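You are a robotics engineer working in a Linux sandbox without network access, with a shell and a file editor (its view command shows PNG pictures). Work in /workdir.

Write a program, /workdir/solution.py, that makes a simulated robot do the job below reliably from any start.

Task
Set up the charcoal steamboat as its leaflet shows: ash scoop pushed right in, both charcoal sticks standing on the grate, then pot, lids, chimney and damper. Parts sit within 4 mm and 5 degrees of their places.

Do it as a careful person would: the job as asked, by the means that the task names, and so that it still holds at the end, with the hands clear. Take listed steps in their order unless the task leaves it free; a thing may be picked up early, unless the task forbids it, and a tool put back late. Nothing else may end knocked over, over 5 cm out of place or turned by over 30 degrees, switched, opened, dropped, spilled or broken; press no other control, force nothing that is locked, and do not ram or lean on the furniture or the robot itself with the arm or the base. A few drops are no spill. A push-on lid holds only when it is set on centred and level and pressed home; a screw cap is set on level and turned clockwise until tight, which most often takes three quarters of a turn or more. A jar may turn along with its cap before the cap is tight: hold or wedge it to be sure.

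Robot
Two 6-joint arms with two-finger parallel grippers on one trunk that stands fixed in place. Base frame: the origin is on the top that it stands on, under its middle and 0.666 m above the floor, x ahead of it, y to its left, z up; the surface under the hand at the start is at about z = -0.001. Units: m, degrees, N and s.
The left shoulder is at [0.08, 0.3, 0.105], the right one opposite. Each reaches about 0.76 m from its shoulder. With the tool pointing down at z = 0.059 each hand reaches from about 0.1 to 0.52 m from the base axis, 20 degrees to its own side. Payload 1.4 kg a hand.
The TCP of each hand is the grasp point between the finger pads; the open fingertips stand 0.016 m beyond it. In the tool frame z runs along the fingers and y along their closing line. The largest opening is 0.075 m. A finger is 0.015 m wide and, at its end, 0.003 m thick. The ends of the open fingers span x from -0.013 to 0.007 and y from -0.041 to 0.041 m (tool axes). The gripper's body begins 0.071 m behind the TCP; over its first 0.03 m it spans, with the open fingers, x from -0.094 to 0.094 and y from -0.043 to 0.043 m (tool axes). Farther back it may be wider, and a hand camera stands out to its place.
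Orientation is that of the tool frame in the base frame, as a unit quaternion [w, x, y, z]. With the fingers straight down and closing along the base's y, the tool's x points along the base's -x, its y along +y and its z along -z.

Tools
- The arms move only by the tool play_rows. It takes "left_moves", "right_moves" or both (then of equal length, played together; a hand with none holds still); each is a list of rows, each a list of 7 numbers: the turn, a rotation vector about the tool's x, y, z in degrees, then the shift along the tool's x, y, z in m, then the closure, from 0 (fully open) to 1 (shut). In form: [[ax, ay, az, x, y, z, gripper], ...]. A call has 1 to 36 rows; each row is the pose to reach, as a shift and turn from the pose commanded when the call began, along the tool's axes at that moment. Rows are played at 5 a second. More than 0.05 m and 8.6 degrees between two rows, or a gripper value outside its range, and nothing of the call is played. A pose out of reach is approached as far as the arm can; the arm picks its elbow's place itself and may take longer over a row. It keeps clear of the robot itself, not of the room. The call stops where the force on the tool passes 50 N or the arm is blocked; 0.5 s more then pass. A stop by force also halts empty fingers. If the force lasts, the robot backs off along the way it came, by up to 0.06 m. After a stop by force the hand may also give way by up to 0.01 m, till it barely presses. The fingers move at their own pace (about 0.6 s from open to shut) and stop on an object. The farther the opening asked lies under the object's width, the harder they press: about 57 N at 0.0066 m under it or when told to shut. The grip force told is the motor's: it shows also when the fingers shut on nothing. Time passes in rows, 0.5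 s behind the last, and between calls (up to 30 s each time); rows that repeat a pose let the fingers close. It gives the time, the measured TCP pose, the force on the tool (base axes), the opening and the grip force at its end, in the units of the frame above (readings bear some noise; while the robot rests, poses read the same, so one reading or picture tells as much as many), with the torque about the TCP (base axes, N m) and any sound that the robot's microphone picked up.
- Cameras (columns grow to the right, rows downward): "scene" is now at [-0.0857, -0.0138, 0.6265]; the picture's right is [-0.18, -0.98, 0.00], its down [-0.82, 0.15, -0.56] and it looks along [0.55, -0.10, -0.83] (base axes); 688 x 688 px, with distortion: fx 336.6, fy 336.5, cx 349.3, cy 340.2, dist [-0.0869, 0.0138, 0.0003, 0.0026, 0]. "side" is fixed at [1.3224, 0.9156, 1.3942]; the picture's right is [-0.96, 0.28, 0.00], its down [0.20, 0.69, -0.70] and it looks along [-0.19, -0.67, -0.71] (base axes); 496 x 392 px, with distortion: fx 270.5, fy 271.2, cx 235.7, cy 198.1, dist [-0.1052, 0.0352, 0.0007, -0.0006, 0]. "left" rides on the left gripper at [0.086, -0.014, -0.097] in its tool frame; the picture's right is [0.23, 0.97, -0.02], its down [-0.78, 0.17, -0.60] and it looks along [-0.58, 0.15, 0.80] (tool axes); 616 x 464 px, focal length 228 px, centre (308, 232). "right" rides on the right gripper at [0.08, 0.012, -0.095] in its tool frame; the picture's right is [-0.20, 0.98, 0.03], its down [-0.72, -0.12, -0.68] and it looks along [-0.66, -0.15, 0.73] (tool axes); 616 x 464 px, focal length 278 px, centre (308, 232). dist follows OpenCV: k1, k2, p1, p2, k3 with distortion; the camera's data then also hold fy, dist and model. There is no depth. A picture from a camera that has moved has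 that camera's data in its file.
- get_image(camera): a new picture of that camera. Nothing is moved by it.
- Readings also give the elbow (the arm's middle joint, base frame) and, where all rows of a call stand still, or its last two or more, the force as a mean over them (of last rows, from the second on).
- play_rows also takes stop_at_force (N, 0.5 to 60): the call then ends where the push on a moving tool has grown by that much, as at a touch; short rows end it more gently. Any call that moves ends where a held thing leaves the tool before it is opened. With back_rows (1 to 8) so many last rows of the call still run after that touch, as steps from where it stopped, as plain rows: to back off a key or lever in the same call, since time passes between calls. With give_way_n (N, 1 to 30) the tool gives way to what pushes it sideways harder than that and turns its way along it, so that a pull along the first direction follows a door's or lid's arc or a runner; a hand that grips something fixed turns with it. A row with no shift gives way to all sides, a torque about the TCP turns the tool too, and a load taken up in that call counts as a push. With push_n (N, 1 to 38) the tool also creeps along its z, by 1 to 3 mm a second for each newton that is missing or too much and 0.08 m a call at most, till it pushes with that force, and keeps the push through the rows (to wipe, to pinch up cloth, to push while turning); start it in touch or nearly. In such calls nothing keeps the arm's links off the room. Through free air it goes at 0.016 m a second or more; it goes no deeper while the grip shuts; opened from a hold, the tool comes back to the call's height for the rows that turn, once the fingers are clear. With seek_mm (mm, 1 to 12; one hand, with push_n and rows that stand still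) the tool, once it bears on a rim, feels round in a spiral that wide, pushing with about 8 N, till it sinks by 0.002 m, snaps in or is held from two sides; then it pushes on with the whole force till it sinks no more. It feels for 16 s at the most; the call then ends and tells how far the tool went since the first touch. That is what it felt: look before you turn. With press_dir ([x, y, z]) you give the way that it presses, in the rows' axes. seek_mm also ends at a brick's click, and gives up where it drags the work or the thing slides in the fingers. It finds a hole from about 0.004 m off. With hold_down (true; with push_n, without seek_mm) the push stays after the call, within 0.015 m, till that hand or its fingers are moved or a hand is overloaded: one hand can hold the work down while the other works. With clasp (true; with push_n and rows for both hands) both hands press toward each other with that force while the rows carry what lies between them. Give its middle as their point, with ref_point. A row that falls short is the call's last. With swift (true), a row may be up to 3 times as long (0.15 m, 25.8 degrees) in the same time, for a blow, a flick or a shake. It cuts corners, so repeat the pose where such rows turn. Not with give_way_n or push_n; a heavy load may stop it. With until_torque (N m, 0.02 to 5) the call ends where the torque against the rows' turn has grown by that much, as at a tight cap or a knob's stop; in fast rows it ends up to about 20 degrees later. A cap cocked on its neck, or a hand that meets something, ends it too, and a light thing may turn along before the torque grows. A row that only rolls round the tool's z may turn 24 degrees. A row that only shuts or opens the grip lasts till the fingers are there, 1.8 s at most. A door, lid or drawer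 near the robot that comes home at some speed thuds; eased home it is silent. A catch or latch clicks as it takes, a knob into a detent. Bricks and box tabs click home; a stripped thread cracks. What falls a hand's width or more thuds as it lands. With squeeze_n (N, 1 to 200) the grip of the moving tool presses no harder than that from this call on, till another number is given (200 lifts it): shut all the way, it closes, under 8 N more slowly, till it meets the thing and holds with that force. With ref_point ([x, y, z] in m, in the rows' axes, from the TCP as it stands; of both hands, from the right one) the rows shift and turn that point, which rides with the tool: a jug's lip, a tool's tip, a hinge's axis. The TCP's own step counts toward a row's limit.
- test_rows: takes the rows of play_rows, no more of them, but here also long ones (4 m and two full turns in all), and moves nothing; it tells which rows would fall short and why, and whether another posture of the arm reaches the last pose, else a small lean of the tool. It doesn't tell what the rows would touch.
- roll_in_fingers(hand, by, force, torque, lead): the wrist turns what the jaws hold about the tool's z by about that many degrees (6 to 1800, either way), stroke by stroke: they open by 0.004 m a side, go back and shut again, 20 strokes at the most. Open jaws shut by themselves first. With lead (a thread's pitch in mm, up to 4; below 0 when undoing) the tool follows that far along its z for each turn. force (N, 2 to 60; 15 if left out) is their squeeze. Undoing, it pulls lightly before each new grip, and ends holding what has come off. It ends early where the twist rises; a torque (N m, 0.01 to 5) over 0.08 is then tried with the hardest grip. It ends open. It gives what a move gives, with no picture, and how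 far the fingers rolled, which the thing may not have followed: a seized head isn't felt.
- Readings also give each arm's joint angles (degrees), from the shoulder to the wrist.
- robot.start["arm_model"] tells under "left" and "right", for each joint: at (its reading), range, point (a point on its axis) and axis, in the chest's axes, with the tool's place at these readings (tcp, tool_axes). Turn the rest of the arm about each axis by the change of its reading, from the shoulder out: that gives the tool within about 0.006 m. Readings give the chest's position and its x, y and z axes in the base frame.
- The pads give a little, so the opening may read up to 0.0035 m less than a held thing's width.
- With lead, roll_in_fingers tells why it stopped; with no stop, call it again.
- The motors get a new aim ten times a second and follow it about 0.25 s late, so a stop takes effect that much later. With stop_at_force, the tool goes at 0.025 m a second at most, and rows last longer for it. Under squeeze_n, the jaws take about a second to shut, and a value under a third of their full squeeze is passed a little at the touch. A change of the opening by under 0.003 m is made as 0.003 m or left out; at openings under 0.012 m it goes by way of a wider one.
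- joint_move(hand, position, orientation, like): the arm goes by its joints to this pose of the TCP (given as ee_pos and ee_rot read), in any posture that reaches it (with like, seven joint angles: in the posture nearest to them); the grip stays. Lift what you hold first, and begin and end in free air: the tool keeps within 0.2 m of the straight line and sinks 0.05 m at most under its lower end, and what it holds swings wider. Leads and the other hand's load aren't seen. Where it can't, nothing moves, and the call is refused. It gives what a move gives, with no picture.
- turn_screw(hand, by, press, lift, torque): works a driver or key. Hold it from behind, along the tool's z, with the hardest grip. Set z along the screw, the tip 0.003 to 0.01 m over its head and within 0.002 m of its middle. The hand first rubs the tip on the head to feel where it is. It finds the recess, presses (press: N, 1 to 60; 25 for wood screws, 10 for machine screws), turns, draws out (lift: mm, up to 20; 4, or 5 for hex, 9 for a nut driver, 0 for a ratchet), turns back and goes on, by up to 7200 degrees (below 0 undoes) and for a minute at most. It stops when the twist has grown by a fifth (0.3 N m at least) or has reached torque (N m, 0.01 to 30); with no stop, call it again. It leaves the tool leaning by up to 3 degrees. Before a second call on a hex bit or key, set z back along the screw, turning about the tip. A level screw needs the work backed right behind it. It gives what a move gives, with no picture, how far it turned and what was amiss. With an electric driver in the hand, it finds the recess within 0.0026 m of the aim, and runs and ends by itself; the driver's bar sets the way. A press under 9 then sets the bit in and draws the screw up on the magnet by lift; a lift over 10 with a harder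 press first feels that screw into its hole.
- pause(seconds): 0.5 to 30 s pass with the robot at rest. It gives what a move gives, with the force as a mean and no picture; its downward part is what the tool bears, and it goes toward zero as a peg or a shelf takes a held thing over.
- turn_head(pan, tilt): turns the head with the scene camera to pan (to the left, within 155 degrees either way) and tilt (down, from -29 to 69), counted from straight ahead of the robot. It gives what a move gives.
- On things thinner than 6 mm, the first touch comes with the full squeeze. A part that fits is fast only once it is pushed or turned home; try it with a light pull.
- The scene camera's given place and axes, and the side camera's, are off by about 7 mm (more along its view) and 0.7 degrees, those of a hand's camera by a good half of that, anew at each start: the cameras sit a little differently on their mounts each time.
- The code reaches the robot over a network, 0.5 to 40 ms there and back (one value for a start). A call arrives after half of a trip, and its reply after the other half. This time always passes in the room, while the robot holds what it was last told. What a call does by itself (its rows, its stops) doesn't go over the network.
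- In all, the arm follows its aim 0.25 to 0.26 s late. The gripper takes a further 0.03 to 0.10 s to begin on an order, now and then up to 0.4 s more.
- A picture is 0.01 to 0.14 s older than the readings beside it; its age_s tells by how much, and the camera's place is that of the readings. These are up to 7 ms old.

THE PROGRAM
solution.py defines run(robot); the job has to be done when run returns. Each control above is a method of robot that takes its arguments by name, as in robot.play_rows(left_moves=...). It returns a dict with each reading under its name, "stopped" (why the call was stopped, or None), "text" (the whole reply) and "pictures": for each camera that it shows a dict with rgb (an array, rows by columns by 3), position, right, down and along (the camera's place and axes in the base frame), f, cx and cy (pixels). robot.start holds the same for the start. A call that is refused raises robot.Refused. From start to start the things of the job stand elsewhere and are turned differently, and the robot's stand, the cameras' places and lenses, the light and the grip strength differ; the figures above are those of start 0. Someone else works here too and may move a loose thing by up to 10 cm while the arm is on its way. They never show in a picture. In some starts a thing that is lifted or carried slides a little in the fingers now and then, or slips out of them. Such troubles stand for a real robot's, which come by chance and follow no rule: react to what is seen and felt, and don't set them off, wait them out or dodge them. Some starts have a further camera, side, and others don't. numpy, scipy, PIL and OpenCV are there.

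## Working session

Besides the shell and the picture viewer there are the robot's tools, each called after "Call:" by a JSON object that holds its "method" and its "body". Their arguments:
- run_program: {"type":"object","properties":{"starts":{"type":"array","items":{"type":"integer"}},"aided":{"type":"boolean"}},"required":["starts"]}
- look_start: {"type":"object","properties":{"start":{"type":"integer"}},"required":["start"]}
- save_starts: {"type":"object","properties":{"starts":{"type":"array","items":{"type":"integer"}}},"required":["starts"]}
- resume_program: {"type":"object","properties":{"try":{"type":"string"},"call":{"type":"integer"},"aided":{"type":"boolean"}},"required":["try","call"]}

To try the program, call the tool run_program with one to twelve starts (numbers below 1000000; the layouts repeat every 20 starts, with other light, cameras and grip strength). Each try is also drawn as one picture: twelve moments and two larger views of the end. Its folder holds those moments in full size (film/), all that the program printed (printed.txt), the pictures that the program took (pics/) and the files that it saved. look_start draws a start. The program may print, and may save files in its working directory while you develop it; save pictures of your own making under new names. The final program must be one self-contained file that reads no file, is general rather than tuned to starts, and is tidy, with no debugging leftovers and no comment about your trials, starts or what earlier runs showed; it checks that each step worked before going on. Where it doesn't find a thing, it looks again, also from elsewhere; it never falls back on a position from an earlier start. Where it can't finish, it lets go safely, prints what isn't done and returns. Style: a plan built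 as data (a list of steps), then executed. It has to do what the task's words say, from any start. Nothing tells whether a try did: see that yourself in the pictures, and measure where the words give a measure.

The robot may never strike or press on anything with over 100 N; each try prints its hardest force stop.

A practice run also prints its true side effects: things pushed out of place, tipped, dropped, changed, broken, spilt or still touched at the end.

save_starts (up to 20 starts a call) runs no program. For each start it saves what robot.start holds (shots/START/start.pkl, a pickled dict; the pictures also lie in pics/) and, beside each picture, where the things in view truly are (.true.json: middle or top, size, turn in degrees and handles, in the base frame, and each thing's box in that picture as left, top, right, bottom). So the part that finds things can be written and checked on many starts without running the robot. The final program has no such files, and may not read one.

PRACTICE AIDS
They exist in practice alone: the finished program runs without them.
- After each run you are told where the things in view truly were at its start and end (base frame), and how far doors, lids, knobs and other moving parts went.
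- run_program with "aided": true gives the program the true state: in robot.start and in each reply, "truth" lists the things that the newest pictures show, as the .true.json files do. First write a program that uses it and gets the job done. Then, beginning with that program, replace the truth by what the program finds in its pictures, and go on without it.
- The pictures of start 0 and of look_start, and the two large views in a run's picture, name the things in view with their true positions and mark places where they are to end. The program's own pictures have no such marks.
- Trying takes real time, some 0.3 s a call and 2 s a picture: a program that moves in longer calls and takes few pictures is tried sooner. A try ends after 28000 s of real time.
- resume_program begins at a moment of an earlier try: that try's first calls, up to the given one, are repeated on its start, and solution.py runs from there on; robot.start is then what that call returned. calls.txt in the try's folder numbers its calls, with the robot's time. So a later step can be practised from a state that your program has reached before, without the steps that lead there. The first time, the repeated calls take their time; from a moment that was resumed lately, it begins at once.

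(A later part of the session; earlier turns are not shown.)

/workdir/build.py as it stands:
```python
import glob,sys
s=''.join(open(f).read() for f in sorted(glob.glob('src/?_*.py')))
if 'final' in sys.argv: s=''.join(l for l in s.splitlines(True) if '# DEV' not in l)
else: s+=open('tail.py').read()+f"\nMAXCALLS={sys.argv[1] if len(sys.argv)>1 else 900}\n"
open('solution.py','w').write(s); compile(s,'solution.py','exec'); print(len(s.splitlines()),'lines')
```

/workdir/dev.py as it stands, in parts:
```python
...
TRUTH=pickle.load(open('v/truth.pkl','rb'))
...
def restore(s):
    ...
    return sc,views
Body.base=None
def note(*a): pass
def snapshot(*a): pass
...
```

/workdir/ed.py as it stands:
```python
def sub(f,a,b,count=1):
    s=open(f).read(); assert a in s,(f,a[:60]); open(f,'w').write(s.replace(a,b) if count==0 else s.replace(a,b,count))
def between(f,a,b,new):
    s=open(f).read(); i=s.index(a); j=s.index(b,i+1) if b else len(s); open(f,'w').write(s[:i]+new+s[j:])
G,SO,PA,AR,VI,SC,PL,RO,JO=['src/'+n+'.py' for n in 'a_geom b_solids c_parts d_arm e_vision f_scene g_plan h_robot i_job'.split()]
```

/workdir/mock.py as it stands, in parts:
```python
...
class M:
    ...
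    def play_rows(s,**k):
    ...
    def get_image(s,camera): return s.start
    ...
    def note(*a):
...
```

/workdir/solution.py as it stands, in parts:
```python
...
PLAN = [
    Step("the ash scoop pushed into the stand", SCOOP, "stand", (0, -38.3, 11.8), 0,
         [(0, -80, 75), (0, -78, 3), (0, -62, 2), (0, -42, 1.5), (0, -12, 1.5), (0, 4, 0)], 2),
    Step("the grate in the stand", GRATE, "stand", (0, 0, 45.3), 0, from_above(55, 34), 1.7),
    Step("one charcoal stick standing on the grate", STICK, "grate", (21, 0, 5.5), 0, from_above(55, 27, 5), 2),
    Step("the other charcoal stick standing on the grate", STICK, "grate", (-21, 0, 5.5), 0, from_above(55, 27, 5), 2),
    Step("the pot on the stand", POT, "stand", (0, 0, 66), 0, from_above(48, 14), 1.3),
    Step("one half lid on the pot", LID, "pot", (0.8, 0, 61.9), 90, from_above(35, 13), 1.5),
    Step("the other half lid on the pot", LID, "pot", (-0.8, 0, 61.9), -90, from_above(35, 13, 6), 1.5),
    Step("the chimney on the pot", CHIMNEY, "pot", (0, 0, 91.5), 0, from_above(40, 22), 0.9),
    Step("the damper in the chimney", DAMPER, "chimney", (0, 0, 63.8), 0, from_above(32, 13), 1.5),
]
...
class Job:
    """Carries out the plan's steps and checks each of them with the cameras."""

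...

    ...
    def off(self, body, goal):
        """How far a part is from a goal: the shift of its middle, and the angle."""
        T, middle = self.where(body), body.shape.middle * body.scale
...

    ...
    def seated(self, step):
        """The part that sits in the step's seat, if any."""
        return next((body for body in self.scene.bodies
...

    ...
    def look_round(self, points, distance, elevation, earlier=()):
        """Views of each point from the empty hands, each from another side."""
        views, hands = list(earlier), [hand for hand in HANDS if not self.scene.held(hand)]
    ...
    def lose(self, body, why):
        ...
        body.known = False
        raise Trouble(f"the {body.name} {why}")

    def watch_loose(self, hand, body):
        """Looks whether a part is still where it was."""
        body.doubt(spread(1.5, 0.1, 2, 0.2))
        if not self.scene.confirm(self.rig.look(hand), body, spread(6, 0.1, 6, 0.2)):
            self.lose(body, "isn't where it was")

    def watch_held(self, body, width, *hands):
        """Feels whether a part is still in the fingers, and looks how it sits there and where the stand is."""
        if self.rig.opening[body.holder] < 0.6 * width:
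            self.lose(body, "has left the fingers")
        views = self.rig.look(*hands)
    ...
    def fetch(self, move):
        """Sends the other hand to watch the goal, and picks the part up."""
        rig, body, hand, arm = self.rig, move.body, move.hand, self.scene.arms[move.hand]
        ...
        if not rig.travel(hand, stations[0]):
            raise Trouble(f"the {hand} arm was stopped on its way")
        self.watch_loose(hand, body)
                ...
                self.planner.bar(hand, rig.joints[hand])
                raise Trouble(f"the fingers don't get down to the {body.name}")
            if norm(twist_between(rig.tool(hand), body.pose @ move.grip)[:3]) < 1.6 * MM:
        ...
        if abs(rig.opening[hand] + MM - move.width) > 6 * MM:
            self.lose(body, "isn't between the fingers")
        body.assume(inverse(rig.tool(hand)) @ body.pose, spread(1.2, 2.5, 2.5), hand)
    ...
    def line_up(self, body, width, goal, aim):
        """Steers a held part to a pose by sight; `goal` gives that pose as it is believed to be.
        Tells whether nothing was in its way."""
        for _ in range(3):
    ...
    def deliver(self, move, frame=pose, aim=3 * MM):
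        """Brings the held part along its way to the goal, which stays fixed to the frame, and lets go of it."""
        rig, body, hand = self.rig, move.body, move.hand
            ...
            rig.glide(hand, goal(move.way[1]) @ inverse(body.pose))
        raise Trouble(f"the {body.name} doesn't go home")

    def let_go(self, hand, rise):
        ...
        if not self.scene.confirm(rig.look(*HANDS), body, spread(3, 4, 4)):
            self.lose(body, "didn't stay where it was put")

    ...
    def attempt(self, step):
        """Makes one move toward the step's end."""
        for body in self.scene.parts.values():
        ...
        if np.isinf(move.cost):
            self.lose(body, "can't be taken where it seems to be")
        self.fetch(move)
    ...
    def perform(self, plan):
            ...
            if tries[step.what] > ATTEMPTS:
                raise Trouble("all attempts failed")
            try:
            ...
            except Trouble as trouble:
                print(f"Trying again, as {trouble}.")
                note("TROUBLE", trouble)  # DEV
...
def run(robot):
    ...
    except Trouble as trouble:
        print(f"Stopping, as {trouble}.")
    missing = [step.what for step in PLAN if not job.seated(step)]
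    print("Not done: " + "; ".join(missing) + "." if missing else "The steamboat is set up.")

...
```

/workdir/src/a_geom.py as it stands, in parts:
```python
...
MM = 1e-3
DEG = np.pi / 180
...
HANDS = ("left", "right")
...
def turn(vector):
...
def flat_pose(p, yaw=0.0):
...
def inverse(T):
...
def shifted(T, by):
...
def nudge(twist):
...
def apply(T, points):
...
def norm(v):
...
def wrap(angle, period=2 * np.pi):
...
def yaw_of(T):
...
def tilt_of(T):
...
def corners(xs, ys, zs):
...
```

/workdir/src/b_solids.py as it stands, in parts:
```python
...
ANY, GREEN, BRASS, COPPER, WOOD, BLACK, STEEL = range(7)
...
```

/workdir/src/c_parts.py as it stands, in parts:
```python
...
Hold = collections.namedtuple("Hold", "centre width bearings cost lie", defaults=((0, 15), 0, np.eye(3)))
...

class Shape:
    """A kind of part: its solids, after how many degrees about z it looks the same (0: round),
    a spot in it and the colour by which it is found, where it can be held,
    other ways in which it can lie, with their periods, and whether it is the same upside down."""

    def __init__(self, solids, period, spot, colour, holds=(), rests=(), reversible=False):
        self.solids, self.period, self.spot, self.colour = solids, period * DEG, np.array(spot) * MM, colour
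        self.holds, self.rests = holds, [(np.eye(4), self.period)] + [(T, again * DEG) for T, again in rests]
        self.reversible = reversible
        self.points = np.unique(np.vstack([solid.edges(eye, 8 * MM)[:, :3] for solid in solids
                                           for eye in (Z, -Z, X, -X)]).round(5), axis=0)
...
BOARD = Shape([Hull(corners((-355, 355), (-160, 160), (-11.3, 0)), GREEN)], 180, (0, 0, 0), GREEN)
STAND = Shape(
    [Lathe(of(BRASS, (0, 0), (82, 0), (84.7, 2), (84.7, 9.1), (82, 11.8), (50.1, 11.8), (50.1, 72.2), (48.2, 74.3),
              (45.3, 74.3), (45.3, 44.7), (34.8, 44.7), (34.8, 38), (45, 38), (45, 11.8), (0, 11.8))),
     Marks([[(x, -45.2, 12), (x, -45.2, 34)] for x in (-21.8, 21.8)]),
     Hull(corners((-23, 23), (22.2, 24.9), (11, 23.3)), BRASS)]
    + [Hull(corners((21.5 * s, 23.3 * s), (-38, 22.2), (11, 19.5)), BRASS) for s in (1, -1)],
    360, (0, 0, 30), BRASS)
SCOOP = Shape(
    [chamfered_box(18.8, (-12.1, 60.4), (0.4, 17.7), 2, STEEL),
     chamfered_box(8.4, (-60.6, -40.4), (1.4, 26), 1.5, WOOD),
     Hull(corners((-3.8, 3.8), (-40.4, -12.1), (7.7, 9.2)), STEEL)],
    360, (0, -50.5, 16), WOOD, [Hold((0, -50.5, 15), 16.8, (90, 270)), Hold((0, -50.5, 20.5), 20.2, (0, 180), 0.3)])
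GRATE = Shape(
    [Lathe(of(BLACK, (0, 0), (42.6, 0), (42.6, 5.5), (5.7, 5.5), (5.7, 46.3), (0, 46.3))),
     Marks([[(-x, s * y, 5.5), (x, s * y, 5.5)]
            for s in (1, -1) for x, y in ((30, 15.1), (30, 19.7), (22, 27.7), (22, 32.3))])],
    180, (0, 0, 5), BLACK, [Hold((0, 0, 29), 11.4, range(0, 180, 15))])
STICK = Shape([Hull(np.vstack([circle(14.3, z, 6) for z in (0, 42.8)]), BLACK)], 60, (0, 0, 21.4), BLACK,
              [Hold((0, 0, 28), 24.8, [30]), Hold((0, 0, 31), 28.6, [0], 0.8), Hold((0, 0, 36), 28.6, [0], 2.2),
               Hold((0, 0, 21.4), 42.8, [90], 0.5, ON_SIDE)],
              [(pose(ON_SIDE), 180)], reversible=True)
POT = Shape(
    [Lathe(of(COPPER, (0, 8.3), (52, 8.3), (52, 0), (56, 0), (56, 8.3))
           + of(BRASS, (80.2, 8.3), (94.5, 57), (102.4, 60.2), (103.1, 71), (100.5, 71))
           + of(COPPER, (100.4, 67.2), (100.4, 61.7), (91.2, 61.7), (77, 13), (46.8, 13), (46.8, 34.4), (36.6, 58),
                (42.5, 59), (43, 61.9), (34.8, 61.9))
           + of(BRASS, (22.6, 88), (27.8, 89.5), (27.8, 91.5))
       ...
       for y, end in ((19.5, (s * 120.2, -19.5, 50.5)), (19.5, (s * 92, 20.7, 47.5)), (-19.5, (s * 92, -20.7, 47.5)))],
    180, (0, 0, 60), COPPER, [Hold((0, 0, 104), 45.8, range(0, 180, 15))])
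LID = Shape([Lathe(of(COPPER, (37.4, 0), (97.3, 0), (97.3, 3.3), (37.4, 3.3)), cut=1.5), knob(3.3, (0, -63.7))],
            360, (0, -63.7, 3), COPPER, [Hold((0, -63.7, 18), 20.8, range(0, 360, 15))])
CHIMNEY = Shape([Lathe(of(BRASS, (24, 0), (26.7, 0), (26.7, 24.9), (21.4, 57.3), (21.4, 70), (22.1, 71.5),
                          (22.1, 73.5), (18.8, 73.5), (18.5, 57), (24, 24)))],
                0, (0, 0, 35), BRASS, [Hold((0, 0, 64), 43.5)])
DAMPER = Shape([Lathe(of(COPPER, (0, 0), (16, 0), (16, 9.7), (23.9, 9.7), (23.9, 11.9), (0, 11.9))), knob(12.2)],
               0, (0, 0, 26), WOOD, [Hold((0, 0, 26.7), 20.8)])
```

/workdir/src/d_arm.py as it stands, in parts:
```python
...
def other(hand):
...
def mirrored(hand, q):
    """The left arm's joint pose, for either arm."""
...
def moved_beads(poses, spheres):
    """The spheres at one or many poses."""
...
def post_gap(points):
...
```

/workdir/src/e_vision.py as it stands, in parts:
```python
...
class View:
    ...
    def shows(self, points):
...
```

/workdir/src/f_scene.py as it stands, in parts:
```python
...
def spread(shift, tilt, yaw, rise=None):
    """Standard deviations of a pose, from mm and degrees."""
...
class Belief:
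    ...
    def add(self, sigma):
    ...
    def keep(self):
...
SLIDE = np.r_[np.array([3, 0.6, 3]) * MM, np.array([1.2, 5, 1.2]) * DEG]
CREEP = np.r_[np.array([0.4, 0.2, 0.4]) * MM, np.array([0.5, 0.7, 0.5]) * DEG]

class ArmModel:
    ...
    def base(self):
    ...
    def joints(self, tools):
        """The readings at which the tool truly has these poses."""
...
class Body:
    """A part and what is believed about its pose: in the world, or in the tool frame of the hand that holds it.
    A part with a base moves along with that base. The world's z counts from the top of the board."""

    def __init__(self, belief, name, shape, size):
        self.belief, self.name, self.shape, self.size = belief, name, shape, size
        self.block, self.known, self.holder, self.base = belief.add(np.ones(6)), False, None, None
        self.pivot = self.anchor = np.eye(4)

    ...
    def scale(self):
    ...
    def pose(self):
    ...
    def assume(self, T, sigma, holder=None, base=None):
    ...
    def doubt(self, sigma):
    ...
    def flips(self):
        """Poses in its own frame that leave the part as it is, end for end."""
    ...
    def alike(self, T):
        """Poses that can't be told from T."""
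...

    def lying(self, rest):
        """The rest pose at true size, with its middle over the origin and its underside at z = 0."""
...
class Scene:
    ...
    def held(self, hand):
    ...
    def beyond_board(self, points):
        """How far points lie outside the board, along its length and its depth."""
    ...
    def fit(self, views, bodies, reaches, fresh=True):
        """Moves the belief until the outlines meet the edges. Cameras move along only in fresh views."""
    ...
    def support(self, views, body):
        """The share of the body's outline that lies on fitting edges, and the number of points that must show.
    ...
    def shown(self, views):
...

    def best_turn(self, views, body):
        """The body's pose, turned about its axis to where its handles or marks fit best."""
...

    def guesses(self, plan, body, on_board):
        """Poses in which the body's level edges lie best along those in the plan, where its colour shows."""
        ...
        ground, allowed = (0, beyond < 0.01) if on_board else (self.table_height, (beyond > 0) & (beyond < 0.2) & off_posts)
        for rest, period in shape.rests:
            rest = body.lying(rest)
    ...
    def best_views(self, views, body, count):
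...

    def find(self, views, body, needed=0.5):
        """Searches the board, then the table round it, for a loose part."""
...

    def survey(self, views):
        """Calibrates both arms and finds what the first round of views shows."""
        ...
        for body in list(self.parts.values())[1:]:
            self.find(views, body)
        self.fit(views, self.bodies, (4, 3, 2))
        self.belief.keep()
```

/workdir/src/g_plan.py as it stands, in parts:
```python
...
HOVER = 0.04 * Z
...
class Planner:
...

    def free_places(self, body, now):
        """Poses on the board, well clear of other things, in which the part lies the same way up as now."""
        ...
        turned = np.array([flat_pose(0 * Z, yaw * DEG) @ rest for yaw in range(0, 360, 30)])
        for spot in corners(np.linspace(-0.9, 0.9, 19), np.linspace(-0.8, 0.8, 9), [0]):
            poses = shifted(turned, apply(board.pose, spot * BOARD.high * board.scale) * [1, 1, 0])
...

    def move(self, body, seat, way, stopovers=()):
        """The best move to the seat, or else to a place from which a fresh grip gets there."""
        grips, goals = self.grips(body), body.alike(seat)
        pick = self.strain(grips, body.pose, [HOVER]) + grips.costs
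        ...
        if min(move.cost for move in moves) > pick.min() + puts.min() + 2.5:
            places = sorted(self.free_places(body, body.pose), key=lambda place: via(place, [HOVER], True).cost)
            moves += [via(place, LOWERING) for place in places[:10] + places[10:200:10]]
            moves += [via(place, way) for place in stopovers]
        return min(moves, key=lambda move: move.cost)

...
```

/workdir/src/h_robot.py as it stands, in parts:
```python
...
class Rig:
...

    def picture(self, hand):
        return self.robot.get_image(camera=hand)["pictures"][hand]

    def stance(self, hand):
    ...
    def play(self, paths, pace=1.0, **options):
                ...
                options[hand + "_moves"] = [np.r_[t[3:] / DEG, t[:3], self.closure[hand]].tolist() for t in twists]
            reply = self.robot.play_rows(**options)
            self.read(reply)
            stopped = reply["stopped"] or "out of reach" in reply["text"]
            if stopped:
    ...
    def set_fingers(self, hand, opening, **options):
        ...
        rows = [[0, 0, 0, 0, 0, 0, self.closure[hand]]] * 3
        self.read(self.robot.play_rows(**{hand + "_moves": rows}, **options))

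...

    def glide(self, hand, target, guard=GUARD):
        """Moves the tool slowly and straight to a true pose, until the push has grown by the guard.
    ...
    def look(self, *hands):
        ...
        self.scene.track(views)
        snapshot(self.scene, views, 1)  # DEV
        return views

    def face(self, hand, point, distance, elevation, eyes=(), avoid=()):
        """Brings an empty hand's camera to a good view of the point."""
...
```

```bash
cd /workdir && cp -r src old/src_014 && cat mock.py && python - <<'E'
from ed import *
# ---- parts
between(PA,'class Shape:','        self.points =','''class Shape:
    """A kind of part: its solids, after how many degrees about z it looks the same (0: round),
    a spot in it and the colour by which it is found, where it can be held, other ways in which it can lie
    (with their periods), whether it is the same upside down, and the height and radius of a floor in it."""

    def __init__(self, solids, period, spot, colour, holds=(), rests=(), reversible=False, floor=None):
        self.solids, self.period, self.spot, self.colour = solids, period * DEG, np.array(spot) * MM, colour
        self.holds, self.rests = holds, [(np.eye(4), self.period)] + [(T, again * DEG) for T, again in rests]
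        self.reversible, self.floor = reversible, floor
''')
sub(PA,'360, (0, 0, 30), BRASS)','360, (0, 0, 30), BRASS, floor=(11.8, 85))')
sub(PA,'11.4, range(0, 180, 15))])','11.4, range(0, 180, 15))], floor=(5.5, 42))')
sub(PA,'45.8, range(0, 180, 15))])','45.8, range(0, 180, 15))], floor=(13, 85))')
sub(PA,'20.8, range(0, 360, 15))])','20.8, range(0, 360, 15))], floor=(3.3, 97))')
sub(PA,'[Hold((0, 0, 64), 43.5)])','[Hold((0, 0, 64), 43.5)], [(pose(turn(Y * 95 * DEG)), 360)])')
sub(PA,'[Hold((0, 0, 26.7), 20.8)])','[Hold((0, 0, 26.7), 20.8)], [(pose(turn(Y * 123 * DEG)), 360)])')
# ---- scene
sub(SC,'''    A part with a base moves along with that base. The world's z counts from the top of the board."""''','''    A part with a base moves along with that base. A suspect part may have been moved.
    The world's z counts from the top of the board."""''')
sub(SC,'''        self.block, self.known, self.holder, self.base = belief.add(np.ones(6)), False, None, None
''','''        self.block, self.holder, self.base = belief.add(np.ones(6)), None, None
        self.known = self.suspect = False
''')
sub(SC,'''    def best_turn(self''','''    def watch(self, views):
        """Notes which loose parts the views show in their places, and looks for those that they don't."""
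        bases = [body.base for body in self.bodies]
        for body in self.shown(views):
            share, count = self.support(views, body)
            loose = not (body.holder or body.base or body in bases or body is self.board)
            if share > 0.7:
                body.suspect = False
            elif share < 0.3 and count > 20 and loose and not body.suspect:
                body.suspect = True
                found = self.find(views, body, 0.72)  # DEV
                note("  SUSPECT", body.name, share, count, found); continue  # DEV
                self.find(views, body, 0.72)

    def best_turn(self''')
between(SC,'    def guesses(self','        for rest, period in shape.rests:','''    def floors(self, cells):
        """Where a loose part may lie, the board first: for each floor its height and its cells."""
        beyond = self.beyond_board(cells).max(2)
        yield 0, beyond < 0.01
        yield self.table_height, (beyond > 0) & (beyond < 0.2) & (post_gap(cells) > 0.01)
        for body in self.bodies:
            if body.shape.floor and not body.holder:
                height, radius = np.array(body.shape.floor) * MM * body.scale[[2, 0]]
                yield body.pose[2, 3] + height, norm(cells[..., :2] - body.pose[:2, 3]) < radius

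    def guesses(self, plan, body, ground, allowed):
        """Poses in which the body's level edges lie best along those in the plan, where its colour shows."""
        shape, found = body.shape, []
''')
between(SC,'    def find(self','    def survey(self','''    def find(self, views, body, needed, floors=1, seats=()):
        """Searches so many floors for a loose part. With seats, it may also lie in one of them, or askew.
        Tells whether it was found."""
        known, body.known = body.known, False
        plan, level, best, tried = self.plan(views), spread(4, 0.1, 8, 0.5), None, list(seats)
        for ground, allowed in itertools.islice(self.floors(plan.cells), floors):
            if best is None or needed < 0.72:
                guesses = self.guesses(plan, body, ground, allowed)
                share, T = self.try_poses(views, body, guesses, level, (4, 3, 2))
                needed, best = (share, (T, level)) if share > needed else (needed, best)
                tried += guesses
        if len(seats) and (best is None or needed < 0.72):
            share, T = self.try_poses(views, body, tried, spread(6, 8, 8), (14, 10, 6, 3, 2))
            best = (T, spread(3, 4, 4)) if share > needed + 0.05 else best
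        body.known = known
        if best:
            body.assume(*best)
            if body.shape in (POT, STAND):
                body.assume(self.best_turn(self.best_views(views, body, 4), body), best[1])
        return bool(best)

''')
sub(SC,'            self.find(views, body)\n','            self.find(views, body, 0.5, floors=2)\n')
sub(RO,'''        snapshot(self.scene, views, 1)  # DEV
        return views
''','''        snapshot(self.scene, views, 1)  # DEV
        self.scene.watch(views)
        return views
''')
sub(RO,'''    def picture(self, hand):
        return self.robot.get_image(camera=hand)["pictures"][hand]
''','''    def send(self, **rows_and_options):
        try:
            reply = self.robot.play_rows(**rows_and_options)
        except self.robot.Refused as refusal:
            raise Trouble(f"a move was refused ({refusal})") from refusal
        self.read(reply)
        return reply

    def picture(self, hand):
        return self.robot.get_image(camera=hand)["pictures"][hand]
''')
sub(RO,'''            reply = self.robot.play_rows(**options)
            self.read(reply)
''','''            reply = self.send(**options)
''')
sub(RO,'self.read(self.robot.play_rows(**{hand + "_moves": rows}, **options))','self.send(**{hand + "_moves": rows}, **options)')
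sub(RO,'''    def glide(self''','''    def park(self, hand):
        return self.travel(hand, mirrored(hand, PARK))

    def travel_first(self, hand, joints):
        """Travels with the right of way: if the other arm blocks the route, it steps aside meanwhile."""
        with contextlib.suppress(Trouble):
            return self.travel(hand, joints)
        before = self.joints[other(hand)]
        self.park(other(hand))
        arrived = self.travel(hand, joints)
        with contextlib.suppress(Trouble):
            self.travel(other(hand), before)
        return arrived

    def glide(self''')
E
```

```text
import dev
from dev import *
from multiprocessing import Pool
import traceback
PLAN[0].way[-1]=(0,1,0)
class M:
    class Refused(Exception): pass
    def __init__(s,n):
        s.start=pickle.load(open(glob.glob(f'runs/00[67]_start{n}/log.pkl')[0],'rb'))[0]; s.T={h:readpose(s.start,h) for h in HANDS}; s.o=dict.fromkeys(HANDS,.075); s.w=0; s.t=0
    def play_rows(s,**k):
        r={'stopped':None,'text':''}
        for h in HANDS:
            if h+'_moves' in k:
                m=np.array([[0]*7]+k[h+'_moves']); assert len(m)<=37 and norm(np.diff(m[:,3:6],axis=0)).max()<.05,m
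                assert (Rotation.from_rotvec(m[1:,:3]*DEG)*Rotation.from_rotvec(m[:-1,:3]*DEG).inv()).magnitude().max()<8.6*DEG
                s.T[h]=s.T[h]@pose(turn(m[-1,:3]*DEG),m[-1,3:6]); s.o[h]=s.w if m[-1,6]==1 else .075*(1-m[-1,6]); n=len(m)
            r[h+'_ee_pos']=s.T[h][:3,3]; r[h+'_ee_rot']=np.roll(Rotation.from_matrix(s.T[h][:3,:3]).as_quat(),1); r[h+'_opening']=s.o[h]; r[h+'_ft_force']=[0,0,0]
        s.t+=n*.2+.3
        return r
    def get_image(s,camera): return s.start
def setup(n):
    sc,views=restore(n); rob=M(n); job=Job(rob); rig=job.rig; out=[f'== {n}']
    sc.belief.drop(len(rig.scene.belief.x)); job.scene=rig.scene=rig.planner.scene=sc; job.stand=sc.parts['stand']
    def note(*a):
        if a[0]=='MOVE': out.append(f'{a[1].split()[-1][:2]}:{a[2][0]}{a[8]:.0f}/{a[4]:.0f}'); rob.w=a[10]*MM
        if a[0]=='opening': out[-1]+=f'v{rig.planner.last_cost:.0f}'
        if a[0] in('TROUBLE','infeasible as held'): raise KeyError(str(a[-1]))
    dev.note=note; dev.print=lambda *a:None; rig.look=lambda *h:[]; sc.confirm=lambda *a:True
    rig.play({h:[mirrored(h,SURVEY[-1])] for h in HANDS})
    return job,rob,out
def one(n):
    job,rob,out=setup(n); t0=time.time()
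    try: job.perform(PLAN); job.withdraw()
    except (KeyError,Trouble) as e: out.append('!!'+str(e))
    except Exception: out.append(traceback.format_exc()[-420:])
    print(*out,f'{rob.t:.0f}s sim {time.time()-t0:.0f}s',flush=True)
if __name__=='__main__': Pool(2).map(one,list(map(int,sys.argv[1:])) or range(20,40),1)
```

```bash
cd /workdir && cat > src/i_job.py <<'E'


# ---------------------------------------------------------------- the job

Step = collections.namedtuple("Step", "what shape on seat yaw way aim inward", defaults=[0])


def from_above(*heights):
    return [(0, 0, height) for height in (*heights, -1.5)]


# A seat is in mm and degrees, from the part that takes it and along the stand's axes.
# A way lists offsets from the seat; at each the part is lined up to within `aim` mm.
# A part with play is drawn `inward` by that share of its way to the stand's axis, so that offsets don't add up.
PLAN = [
    Step("the ash scoop pushed into the stand", SCOOP, "stand", (0, -38.8, 11.8), 0,
         [(0, -80, 75), (0, -78, 3), (0, -62, 2), (0, -42, 1.5), (0, -12, 1.5), (0, 4.5, 0)], 2),
    Step("the grate in the stand", GRATE, "stand", (0, 0, 45.3), 0, from_above(55, 34), 1.7),
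    Step("one charcoal stick on the grate", STICK, "grate", (21, 0, 5.5), 0, from_above(55, 27, 5), 2, 0.5),
    Step("the other charcoal stick on the grate", STICK, "grate", (-21, 0, 5.5), 0, from_above(55, 27, 5), 2, 0.5),
    Step("the pot on the stand", POT, "stand", (0, 0, 66), 0, from_above(48, 14), 1.1),
    Step("one half lid on the pot", LID, "pot", (0.4, 0, 61.9), 90, from_above(35, 13), 1.5, 0.3),
    Step("the other half lid on the pot", LID, "pot", (-0.4, 0, 61.9), -90, from_above(35, 13, 6), 1.5, 0.3),
    Step("the chimney on the pot", CHIMNEY, "pot", (0, 0, 91.5), 0, from_above(40, 22), 0.9),
    Step("the damper in the chimney", DAMPER, "chimney", (0, 0, 64.3), 0, from_above(32, 13), 1.3, 0.4),
]
ATTEMPTS = 10
SQUEEZE = 35
TOLERANCE = 4 * MM, 5 * DEG


class Job:
    """Carries out the plan's steps and checks each of them with the cameras."""

    def __init__(self, robot):
        self.rig = Rig(robot)
        self.scene, self.planner = self.rig.scene, self.rig.planner
        self.stand = self.scene.parts["stand"]
        self.unloaded_lead, self.allowance = None, 1

    # ------------------------------------------------------------ judging

    def where(self, body):
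        return self.rig.tool(body.holder) @ body.pose if body.holder else body.pose

    def frame(self, step):
        origin = self.scene.parts[step.on].pose[:3, 3]
        return flat_pose(origin + step.inward * (self.stand.pose[:3, 3] - origin) * [1, 1, 0], yaw_of(self.stand.pose))

    def seat(self, step):
        return self.frame(step) @ flat_pose(np.array(step.seat) * MM * self.stand.scale, step.yaw * DEG)

    def off(self, body, goal):
        """How far a part is from a goal: the shift of its middle, and the angle."""
        T, middle = self.where(body), body.shape.middle * body.scale
        goal = max(body.alike(goal), key=lambda alike: np.trace(alike[:3, :3].T @ T[:3, :3]))
        turned = twist_between(T, goal)[3:]
        return apply(T, middle) - apply(goal, middle), norm(turned if body.shape.period else turned[:2])

    def misfit(self, body, goal):
        """How far a part is from a goal, as a share of the tolerance."""
        shift, angle = self.off(body, goal)
        return np.divide((norm(shift * [1, 1, 0.7]), angle), TOLERANCE).max()

    def seated(self, step):
        """The part that sits in the step's seat, if any."""
        return next((body for body in self.scene.bodies
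                     if body.base and body.shape is step.shape and self.misfit(body, self.seat(step)) < 1), None)

    def spare(self, shape):
        taken = [self.seated(step) for step in PLAN]
        return [body for body in self.scene.bodies if body.shape is shape and body not in taken]

    # ------------------------------------------------------------ seeing

    def look_round(self, points, distance, elevation, earlier=()):
        """Views of each point from the empty hands, each from another side."""
        views, hands = list(earlier), [hand for hand in HANDS if not self.scene.held(hand)]
        for point, hand in itertools.product(points, hands):
            with contextlib.suppress(Trouble):
                self.rig.face(hand, point, distance, elevation, [view.camera[:3, 3] for view in views[-4:]])
                views += self.rig.look(hand)
        return views

    def inspect(self, body):
        """Tells whether fresh views show a part about where it is believed to be."""
        body.doubt(spread(1.5, 1.5, 2) if body is not self.stand else spread(1.5, 0, 0.5, 0))
        views = self.look_round([body.middle], 0.22, 45 * DEG)
        return bool(views) and self.scene.confirm(views, body, spread(4, 4, 4) if body is not self.stand else PUSHED)

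    def search(self, body):
        """Looks for a part, first round where it was last, then all over the board. Tells whether it was found."""
        board, last, views = self.scene.board, body.middle * [1, 1, 0.3], []
        all_over = apply(board.pose, corners((-0.75, 0, 0.75), (-1, 0.5), [0]) * BOARD.high * board.scale)
        seats = [self.seat(step) for step in PLAN if step.shape is body.shape and self.seated(step) in (None, body)]
        for points, needed in (([last], 0.72), ([last] * 2, 0.6), (all_over, 0.5)):
            views = self.look_round(points, 0.28, 60 * DEG, views)
            snapshot(self.scene, views, 2, body)  # DEV
            if views and self.scene.find(views, body, needed, None, seats):
                self.scene.fit(self.scene.best_views(views, body, 5), [body], (3, 2), fresh=False)
                self.scene.belief.keep()
                body.doubt(spread(1, 0.1, 1, 0.3))
                note("found", body.name, body.middle / MM, yaw_of(body.pose) / DEG, tilt_of(body.pose) / DEG)  # DEV
                return True
        return False

    def take_stock(self):
        """Searches for the parts that are lost, and looks again at those that may have been moved."""
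        for body in sorted(self.scene.parts.values(), key=lambda body: body.known):
            if not body.known or (body.suspect and not body.holder and not self.inspect(body)):
                body.known = self.search(body) or bool(body.base) or body is self.stand
            body.suspect = False

    def lose(self, body, why):
        body.assume(self.where(body), spread(4, 4, 4))
        body.known = False
        for near in self.scene.bodies:
            if near.shape is STICK and norm((near.middle - body.middle)[:2]) < body.shape.radius + 0.05:
                near.suspect = True
        raise Trouble(f"the {body.name} {why}")

    def watch_loose(self, hand, body):
        """Looks whether a part is still where it was."""
        body.doubt(spread(1.5, 0.1, 2, 0.2))
        before = body.middle
        if not self.scene.confirm(self.rig.look(hand), body, spread(6, 0.1, 6, 0.2)) or norm(body.middle - before) > 0.02:
            self.lose(body, "isn't where it was")

    def watch_held(self, body, width, *hands):
        """Feels whether a part is still in the fingers, and looks how it sits there and where the stand is."""
        if self.rig.opening[body.holder] < 0.6 * width:
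            self.lose(body, "has left the fingers")
        views = self.rig.look(*hands)
        for swings in ((-20, -10, 0, 10, 20), (-50, -40, -30, 30, 40, 50)):
            slid = [nudge(np.array([x * MM, 0, z * MM, 0, swing * DEG, 0])) @ body.pose
                    for x, z in ((0, 0), (0, 8), (7, 3), (-7, 3)) for swing in swings]
            if self.scene.confirm(views, body, SLIDE, slid):
                break
        self.scene.confirm(views, self.stand, PUSHED)

    # ------------------------------------------------------------ handling

    def close_on(self, move):
        """Lowers the open fingers round a part and shuts them."""
        rig, body, hand = self.rig, move.body, move.hand
        rig.glide(hand, shifted(body.pose, 0.75 * HOVER) @ move.grip)
        for _ in range(3):
            arrived = rig.glide(hand, body.pose @ move.grip)
            self.watch_loose(hand, body)
            if not arrived:
                self.planner.bar(hand, rig.joints[hand])
                raise Trouble(f"the fingers don't get down to the {body.name}")
            if norm(twist_between(rig.tool(hand), body.pose @ move.grip)[:3]) < 1.6 * MM:
                break
        rig.set_fingers(hand, 0, squeeze_n=200 if body.shape is POT else SQUEEZE)
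        note("opening", rig.opening[hand] / MM, "for", move.width / MM)  # DEV
        if abs(rig.opening[hand] + MM - move.width) > 6 * MM:
            self.lose(body, "isn't between the fingers")
        body.assume(inverse(rig.tool(hand)) @ body.pose, spread(1.2, 2.5, 2.5), hand)

    def fetch(self, move):
        """Sends the other hand to watch the goal, and picks the part up."""
        rig, body, hand, arm = self.rig, move.body, move.hand, self.scene.arms[move.hand]
        stations = arm.joints(np.array([shifted(body.pose, HOVER), shifted(move.goal, move.way[0]), move.goal]) @ move.grip)
        swept = self.planner.sweep(hand, resample(stations, 15 * DEG), move.width,
                                   [moved_beads(inverse(move.grip), body.spheres)])
        rig.face(other(hand), move.goal[:3, 3], 0.2, 35 * DEG, [(move.goal @ move.grip @ arm.mount)[:3, 3]], swept)
        if not rig.travel_first(hand, stations[0]):
            rig.look(hand)
            raise Trouble(f"the {hand} arm was stopped on its way")
        self.watch_loose(hand, body)
        rig.set_fingers(hand, move.width + FINGER_ROOM)
        try:
            self.close_on(move)
        except Trouble:
            rig.set_fingers(hand, max(move.width + FINGER_ROOM, rig.opening[hand] + 3 * MM))
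            rig.glide(hand, shifted(rig.tool(hand), HOVER))
            raise
        self.unloaded_lead = rig.lead[hand]
        rig.glide(hand, shifted(rig.tool(hand), HOVER), guard=None)
        rig.allow_for_sag(hand)
        self.watch_held(body, move.width, hand)
        if norm(twist_between(move.grip, inverse(body.pose)) / SLIDE * [1, 0, 1, 0, 1, 0]) > 2.5:
            if np.isinf(self.planner.costs_as_held(body, move.width, [move.goal], move.way)[0]):
                raise Trouble(f"the {body.name} has slid too far in the fingers")

    def line_up(self, body, width, goal, aim):
        """Steers a held part to a pose by sight; `goal` gives that pose as it is believed to be.
        Tells whether nothing was in its way."""
        for _ in range(3):
            arrived = self.rig.glide(body.holder, goal() @ inverse(body.pose))
            self.watch_held(body, width, *HANDS)
            shift, angle = self.off(body, goal())
            note("line up", shift / MM, angle / DEG)  # DEV
            if not arrived or (norm(shift * [1, 1, 0.6]) < aim and angle < 1.5 * DEG):
                break
        return arrived

    def deliver(self, move, frame=pose, aim=3 * MM):
        """Brings the held part along its way to the goal, which stays fixed to the frame, and lets go of it."""
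        rig, body, hand = self.rig, move.body, move.hand

        def goal(offset=0 * Z):
            return shifted(frame() @ move.goal, offset)

        start = goal(move.way[0])
        arrived = rig.travel_first(hand, self.scene.arms[hand].joints(start @ inverse(body.pose)))
        self.watch_held(body, move.width, *HANDS)
        if not arrived:
            raise Trouble(f"the {hand} arm was stopped on its way")
        if self.stand.suspect or norm(twist_between(start, goal(move.way[0]))[:3]) > 0.025:
            raise Trouble("the stand isn't where it was")
        rig.allow_for_sag(hand)
        if norm(self.off(body, goal(move.way[0]))[0][:2]) > 3 * MM:
            rig.glide(hand, goal(move.way[0]) @ inverse(body.pose))
        for _ in range(3):
            if all(self.line_up(body, move.width, functools.partial(goal, offset), aim) for offset in move.way[1:-1]):
                rig.glide(hand, goal(move.way[-1]) @ inverse(body.pose))
                self.watch_held(body, move.width, *HANDS)
                note("sits?", body.name, self.off(body, goal())[0] / MM, self.off(body, goal())[1] / DEG)  # DEV
                if self.misfit(body, goal()) < self.allowance:
                    return self.let_go(hand, move.way[0] * Z)
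            rig.glide(hand, goal(move.way[1]) @ inverse(body.pose))
        raise Trouble(f"the {body.name} doesn't go home")

    def let_go(self, hand, rise):
        """Lets the ground take the part's weight, opens, rises, and looks whether it and its twin have stayed."""
        rig, body = self.rig, self.scene.held(hand)
        sag, rig.lead[hand] = rig.lead[hand] - self.unloaded_lead, self.unloaded_lead
        if norm(sag) > DEG:
            rig.glide(hand, rig.tool(hand))
        body.assume(self.where(body), spread(1.2, 1.5, 2))
        rig.set_fingers(hand, rig.opening[hand] + FINGER_ROOM)
        rig.glide(hand, shifted(rig.tool(hand), rise))
        views = rig.look(*HANDS)
        for twin in self.scene.bodies:
            if twin.base and twin.shape is body.shape:
                twin.suspect = not self.scene.confirm(views, twin, spread(3, 0.5, 4, 0.5))
        if not self.scene.confirm(views, body, spread(3, 4, 4)):
            self.lose(body, "didn't stay where it was put")

    def set_down(self, body):
        """Puts a held part on the nearest free place that the hand can reach, at rest if it can."""
        hand, width = body.holder, self.rig.opening[body.holder]
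        self.rig.glide(hand, shifted(self.rig.tool(hand), HOVER))
        now = self.where(body)
        for rest in (body.nearest_rest(now), now):
            places = sorted(self.planner.free_places(body, rest),
                            key=lambda place: norm(twist_between(place, now) * [5, 5, 5, 1, 1, 1]))[:150]
            costs = self.planner.costs_as_held(body, width, places, LOWERING)
            if np.isfinite(costs).any():
                return self.deliver(Move(0, body, hand, None, width, places[costs.argmin()], LOWERING))
        raise Trouble(f"there is no room for the {body.name}")

    def withdraw(self):
        """Gets both hands empty and out of the way."""
        for body in filter(None, map(self.scene.held, HANDS)):
            self.set_down(body)
        for hand in sorted(HANDS, key=lambda hand: -self.rig.tool(hand)[2, 3]) * 2:
            with contextlib.suppress(Trouble):
                self.rig.park(hand)

    # ------------------------------------------------------------ steps

    def accept(self, step):
        """Takes a part as seated if it is seen so. One that seems just off is first looked at from other sides."""
        for body in self.spare(step.shape):
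            if self.allowance < self.misfit(body, self.seat(step)) < 1.6:
                self.inspect(body)
            seat = self.seat(step)
            if self.misfit(body, seat) < 3: note("SITS?", body.name, self.off(body, seat)[0] / MM, self.off(body, seat)[1] / DEG)  # DEV
            if self.misfit(body, seat) < self.allowance:
                T = max(body.alike(body.pose), key=lambda alike: alike[2, 2])
                body.assume(flat_pose((*T[:2, 3], seat[2, 3]), yaw_of(T)), spread(0.7, 0.1, 0.7, 0.4), base=self.stand)
                return True
        return False

    def advance(self, step):
        """Makes one move toward the step's end."""
        seat, frame = self.seat(step), self.frame(step)
        way = np.array(step.way) * MM * self.stand.scale @ frame[:3, :3].T
        moves = [self.planner.move(body, seat, way) for body in self.spare(step.shape)]
        if not moves:
            raise Trouble(f"no part is to be seen for {step.what}")
        move = min(moves, key=lambda move: move.cost)
        note("MOVE", move.body.name, move.hand, "cost", move.cost, "to", move.goal[:3, 3] / MM, "tilt", np.arctan2(*-(move.goal @ move.grip)[2, [0, 2]]) / DEG, "width", move.width / MM)  # DEV
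        if np.isinf(move.cost):
            self.lose(move.body, "can't be taken where it seems to be")
        self.fetch(move)
        self.deliver(move._replace(goal=inverse(frame) @ move.goal), functools.partial(self.frame, step), step.aim * MM)

    def perform(self, plan):
        """Works on the first step that isn't done, until all are. Only late attempts may use up the tolerance."""
        tries, troubled = collections.Counter(), False
        while step := next((step for step in plan if not self.seated(step)), None):
            tries[step.what] += 1
            if tries[step.what] > ATTEMPTS:
                raise Trouble("all attempts failed")
            self.allowance = min(0.65 + 0.05 * tries[step.what], 0.95)
            try:
                self.take_stock()
                if troubled:
                    self.withdraw()
                troubled = False
                if all(map(self.seated, plan[:plan.index(step)])) and not self.accept(step):
                    self.advance(step)
            except Trouble as trouble:
                print(f"Trying again, as {trouble}.")
                note("TROUBLE", trouble)  # DEV
                troubled = True

    def finish(self):
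        """Withdraws. A part that finds no place is lowered until it is borne, and left there."""
        try:
            self.withdraw()
        except Trouble:
            for body in filter(None, map(self.scene.held, HANDS)):
                with contextlib.suppress(Trouble):
                    height = body.points(self.where(body))[:, 2].min()
                    self.rig.glide(body.holder, shifted(self.rig.tool(body.holder), -height * Z), guard=GUARD / 2)
                    self.let_go(body.holder, HOVER)
            with contextlib.suppress(Trouble):
                self.withdraw()


def run(robot):
    job = Job(robot)
    try:
        job.rig.survey()
        job.perform(PLAN)
    except Trouble as trouble:
        print(f"Stopping, as {trouble}.")
    job.finish()
    missing = [step.what for step in PLAN if not job.seated(step)]
    print("Not done: " + "; ".join(missing) + "." if missing else "The steamboat is set up.")
E
python - <<'E'
from ed import *
sub(SC,'CREEP = np','PUSHED = spread(6, 0.05, 1, 0.1)\nCREEP = np')
sub(SC,'''    def lying(self, rest):''','''    def nearest_rest(self, T):
        return max((alike for rest, _ in self.shape.rests for alike in self.alike(rest)), key=lambda R: R[2, :3] @ T[2, :3])

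    def lying(self, rest):''')
between(PL,'    def free_places(','        for spot in corners','''    def free_places(self, body, rest):
        """Poses on the board, well clear of other things, in which the part lies the given way up."""
        board, places = self.scene.board, []
        turned = np.array([flat_pose(0 * Z, yaw * DEG) @ body.lying(rest) for yaw in range(0, 360, 30)])
''')
sub(PL,'def move(self, body, seat, way, stopovers=()):','def move(self, body, seat, way):')
sub(PL,'''        """The best move to the seat, or else to a place from which a fresh grip gets there."""''','''        """The best move to the seat, or else to a place from which a fresh grip gets there.
        For a stick, that may also be the seat itself, at another turn."""''')
sub(PL,'''            places = sorted(self.free_places(body, body.pose), key=lambda place: via(place, [HOVER], True).cost)
''','''            places = self.free_places(body, body.nearest_rest(body.pose))
            places.sort(key=lambda place: via(place, [HOVER], True).cost)
''')
sub(PL,'''            moves += [via(place, way) for place in stopovers]
''','''            if body.shape is STICK:
                moves += [via(seat @ flat_pose(0 * Z, yaw * DEG) @ flip, way)
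                          for yaw in range(10, 360, 20) for flip in body.flips()]
''')
sub(RO,'''        return self.travel(hand, mirrored(hand, PARK))
''','''        if norm(self.joints[hand] - mirrored(hand, PARK)) > 6 * DEG:
            self.travel(hand, mirrored(hand, PARK))
''')
sub('mock.py',"job.withdraw()","job.finish(); out+=[h+' UNPARKED' for h in HANDS if norm(job.rig.joints[h]-mirrored(h,PARK))>6*DEG]")
sub('dev.py','Body.base=None','Body.base=None; Body.suspect=False')
E
time python mock.py 20 22 24 29 31 38
```

```text
== 22 sc:r20/2v2 gr:l20/0v1 st:l20/2v1 st:l20/2v1 po:l30/0v3 li:r20/1v0 li:r30/1v2 ch:r40/1v2 da:l50/2v1 276s sim 16s
== 20 sc:r-0/2v3 gr:r10/0v9 st:l45/3v0 st:l30/2v1 po:l30/0v2 li:r20/0v1 li:r-10/2v14 li:r20/0v2 ch:r40/1v2 da:r30/2v2 315s sim 24s
== 24 sc:r30/2v1 gr:l20/0v1 st:l20/2v1 st:l65/4v2 po:l30/0v2 li:r20/0v0 li:r20/0v3 ch:r40/1v1 da:r50/4v0 272s sim 18s
== 29 sc:r20/2v2 gr:r20/0v8 st:l30/2v1 st:l65/9v2 po:l40/1v3 li:r30/0v0 li:r30/1v2 ch:r50/1v2 da:r45/2v1 288s sim 21s
== 31 sc:r-0/3v5 gr:l20/0v2 st:l50/2v1 st:l65/5v1 po:l40/0v3 li:r30/1v0 li:r30/0v2 ch:r45/1v3 da:r50/2v1 294s sim 18s
== 38 sc:l20/7v22 sc:l20/3v1 gr:l10/0v2 st:l-10/2v2 st:l65/6v1 po:l30/0v2 li:r-10/1v1 li:r30/0v2 ch:r30/0v2 da:l50/2v0 300s sim 20s
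real	1m6.227s
user	1m55.301s
sys	0m0.953s
```

```bash
cd /workdir && cat > t19.py <<'E'
from dev import *
def one(s):
    sc,views=restore(s); st=sc.parts['stand']; T0=st.pose; out=[]
    tr=[t for t in TRUTH[s] if t['name'].endswith('stand')][0]; tb=[t for t in TRUTH[s] if t['name'].endswith('t board')][0]
    for n in(2,5):
        v=sc.best_views(views,st,n); t=time.time(); f=sc.find(v,st,.6)
        sc.fit(v,[st],(3,2),fresh=False)
        out.append(f'{f} {norm(st.pose[:3,3]-T0[:3,3])/MM:.1f} {wrap(yaw_of(st.pose)-yaw_of(T0),2*np.pi)/DEG:.1f}'); st.assume(T0,spread(1,.1,1))
    return f"{s} true-board {tr['yaw']-tb['yaw']:.0f}: "+' | '.join(out)
if __name__=='__main__':
    import multiprocessing as mp
    print(*mp.Pool(2).map(one,range(20,32)),sep='\n')
E
python t19.py; python build.py 700
```

```text
20 true-board 0: True 0.2 0.1 | True 0.1 0.4
21 true-board 0: True 0.1 -0.1 | True 0.1 -0.0
22 true-board 0: True 0.3 0.2 | True 0.2 0.1
23 true-board 0: True 0.2 0.0 | True 0.1 0.0
24 true-board 0: True 0.3 0.6 | True 0.1 0.1
25 true-board 0: True 0.1 0.1 | True 0.1 -0.0
26 true-board 0: True 0.3 -0.1 | True 0.2 -0.0
27 true-board 0: True 0.4 0.2 | True 0.1 0.0
28 true-board 0: True 0.1 0.2 | True 0.1 0.0
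29 true-board 0: True 0.4 0.3 | True 0.3 0.3
30 true-board 0: True 0.2 0.5 | True 0.1 0.3
31 true-board 0: True 0.2 0.1 | True 0.1 0.4
1872 lines
```

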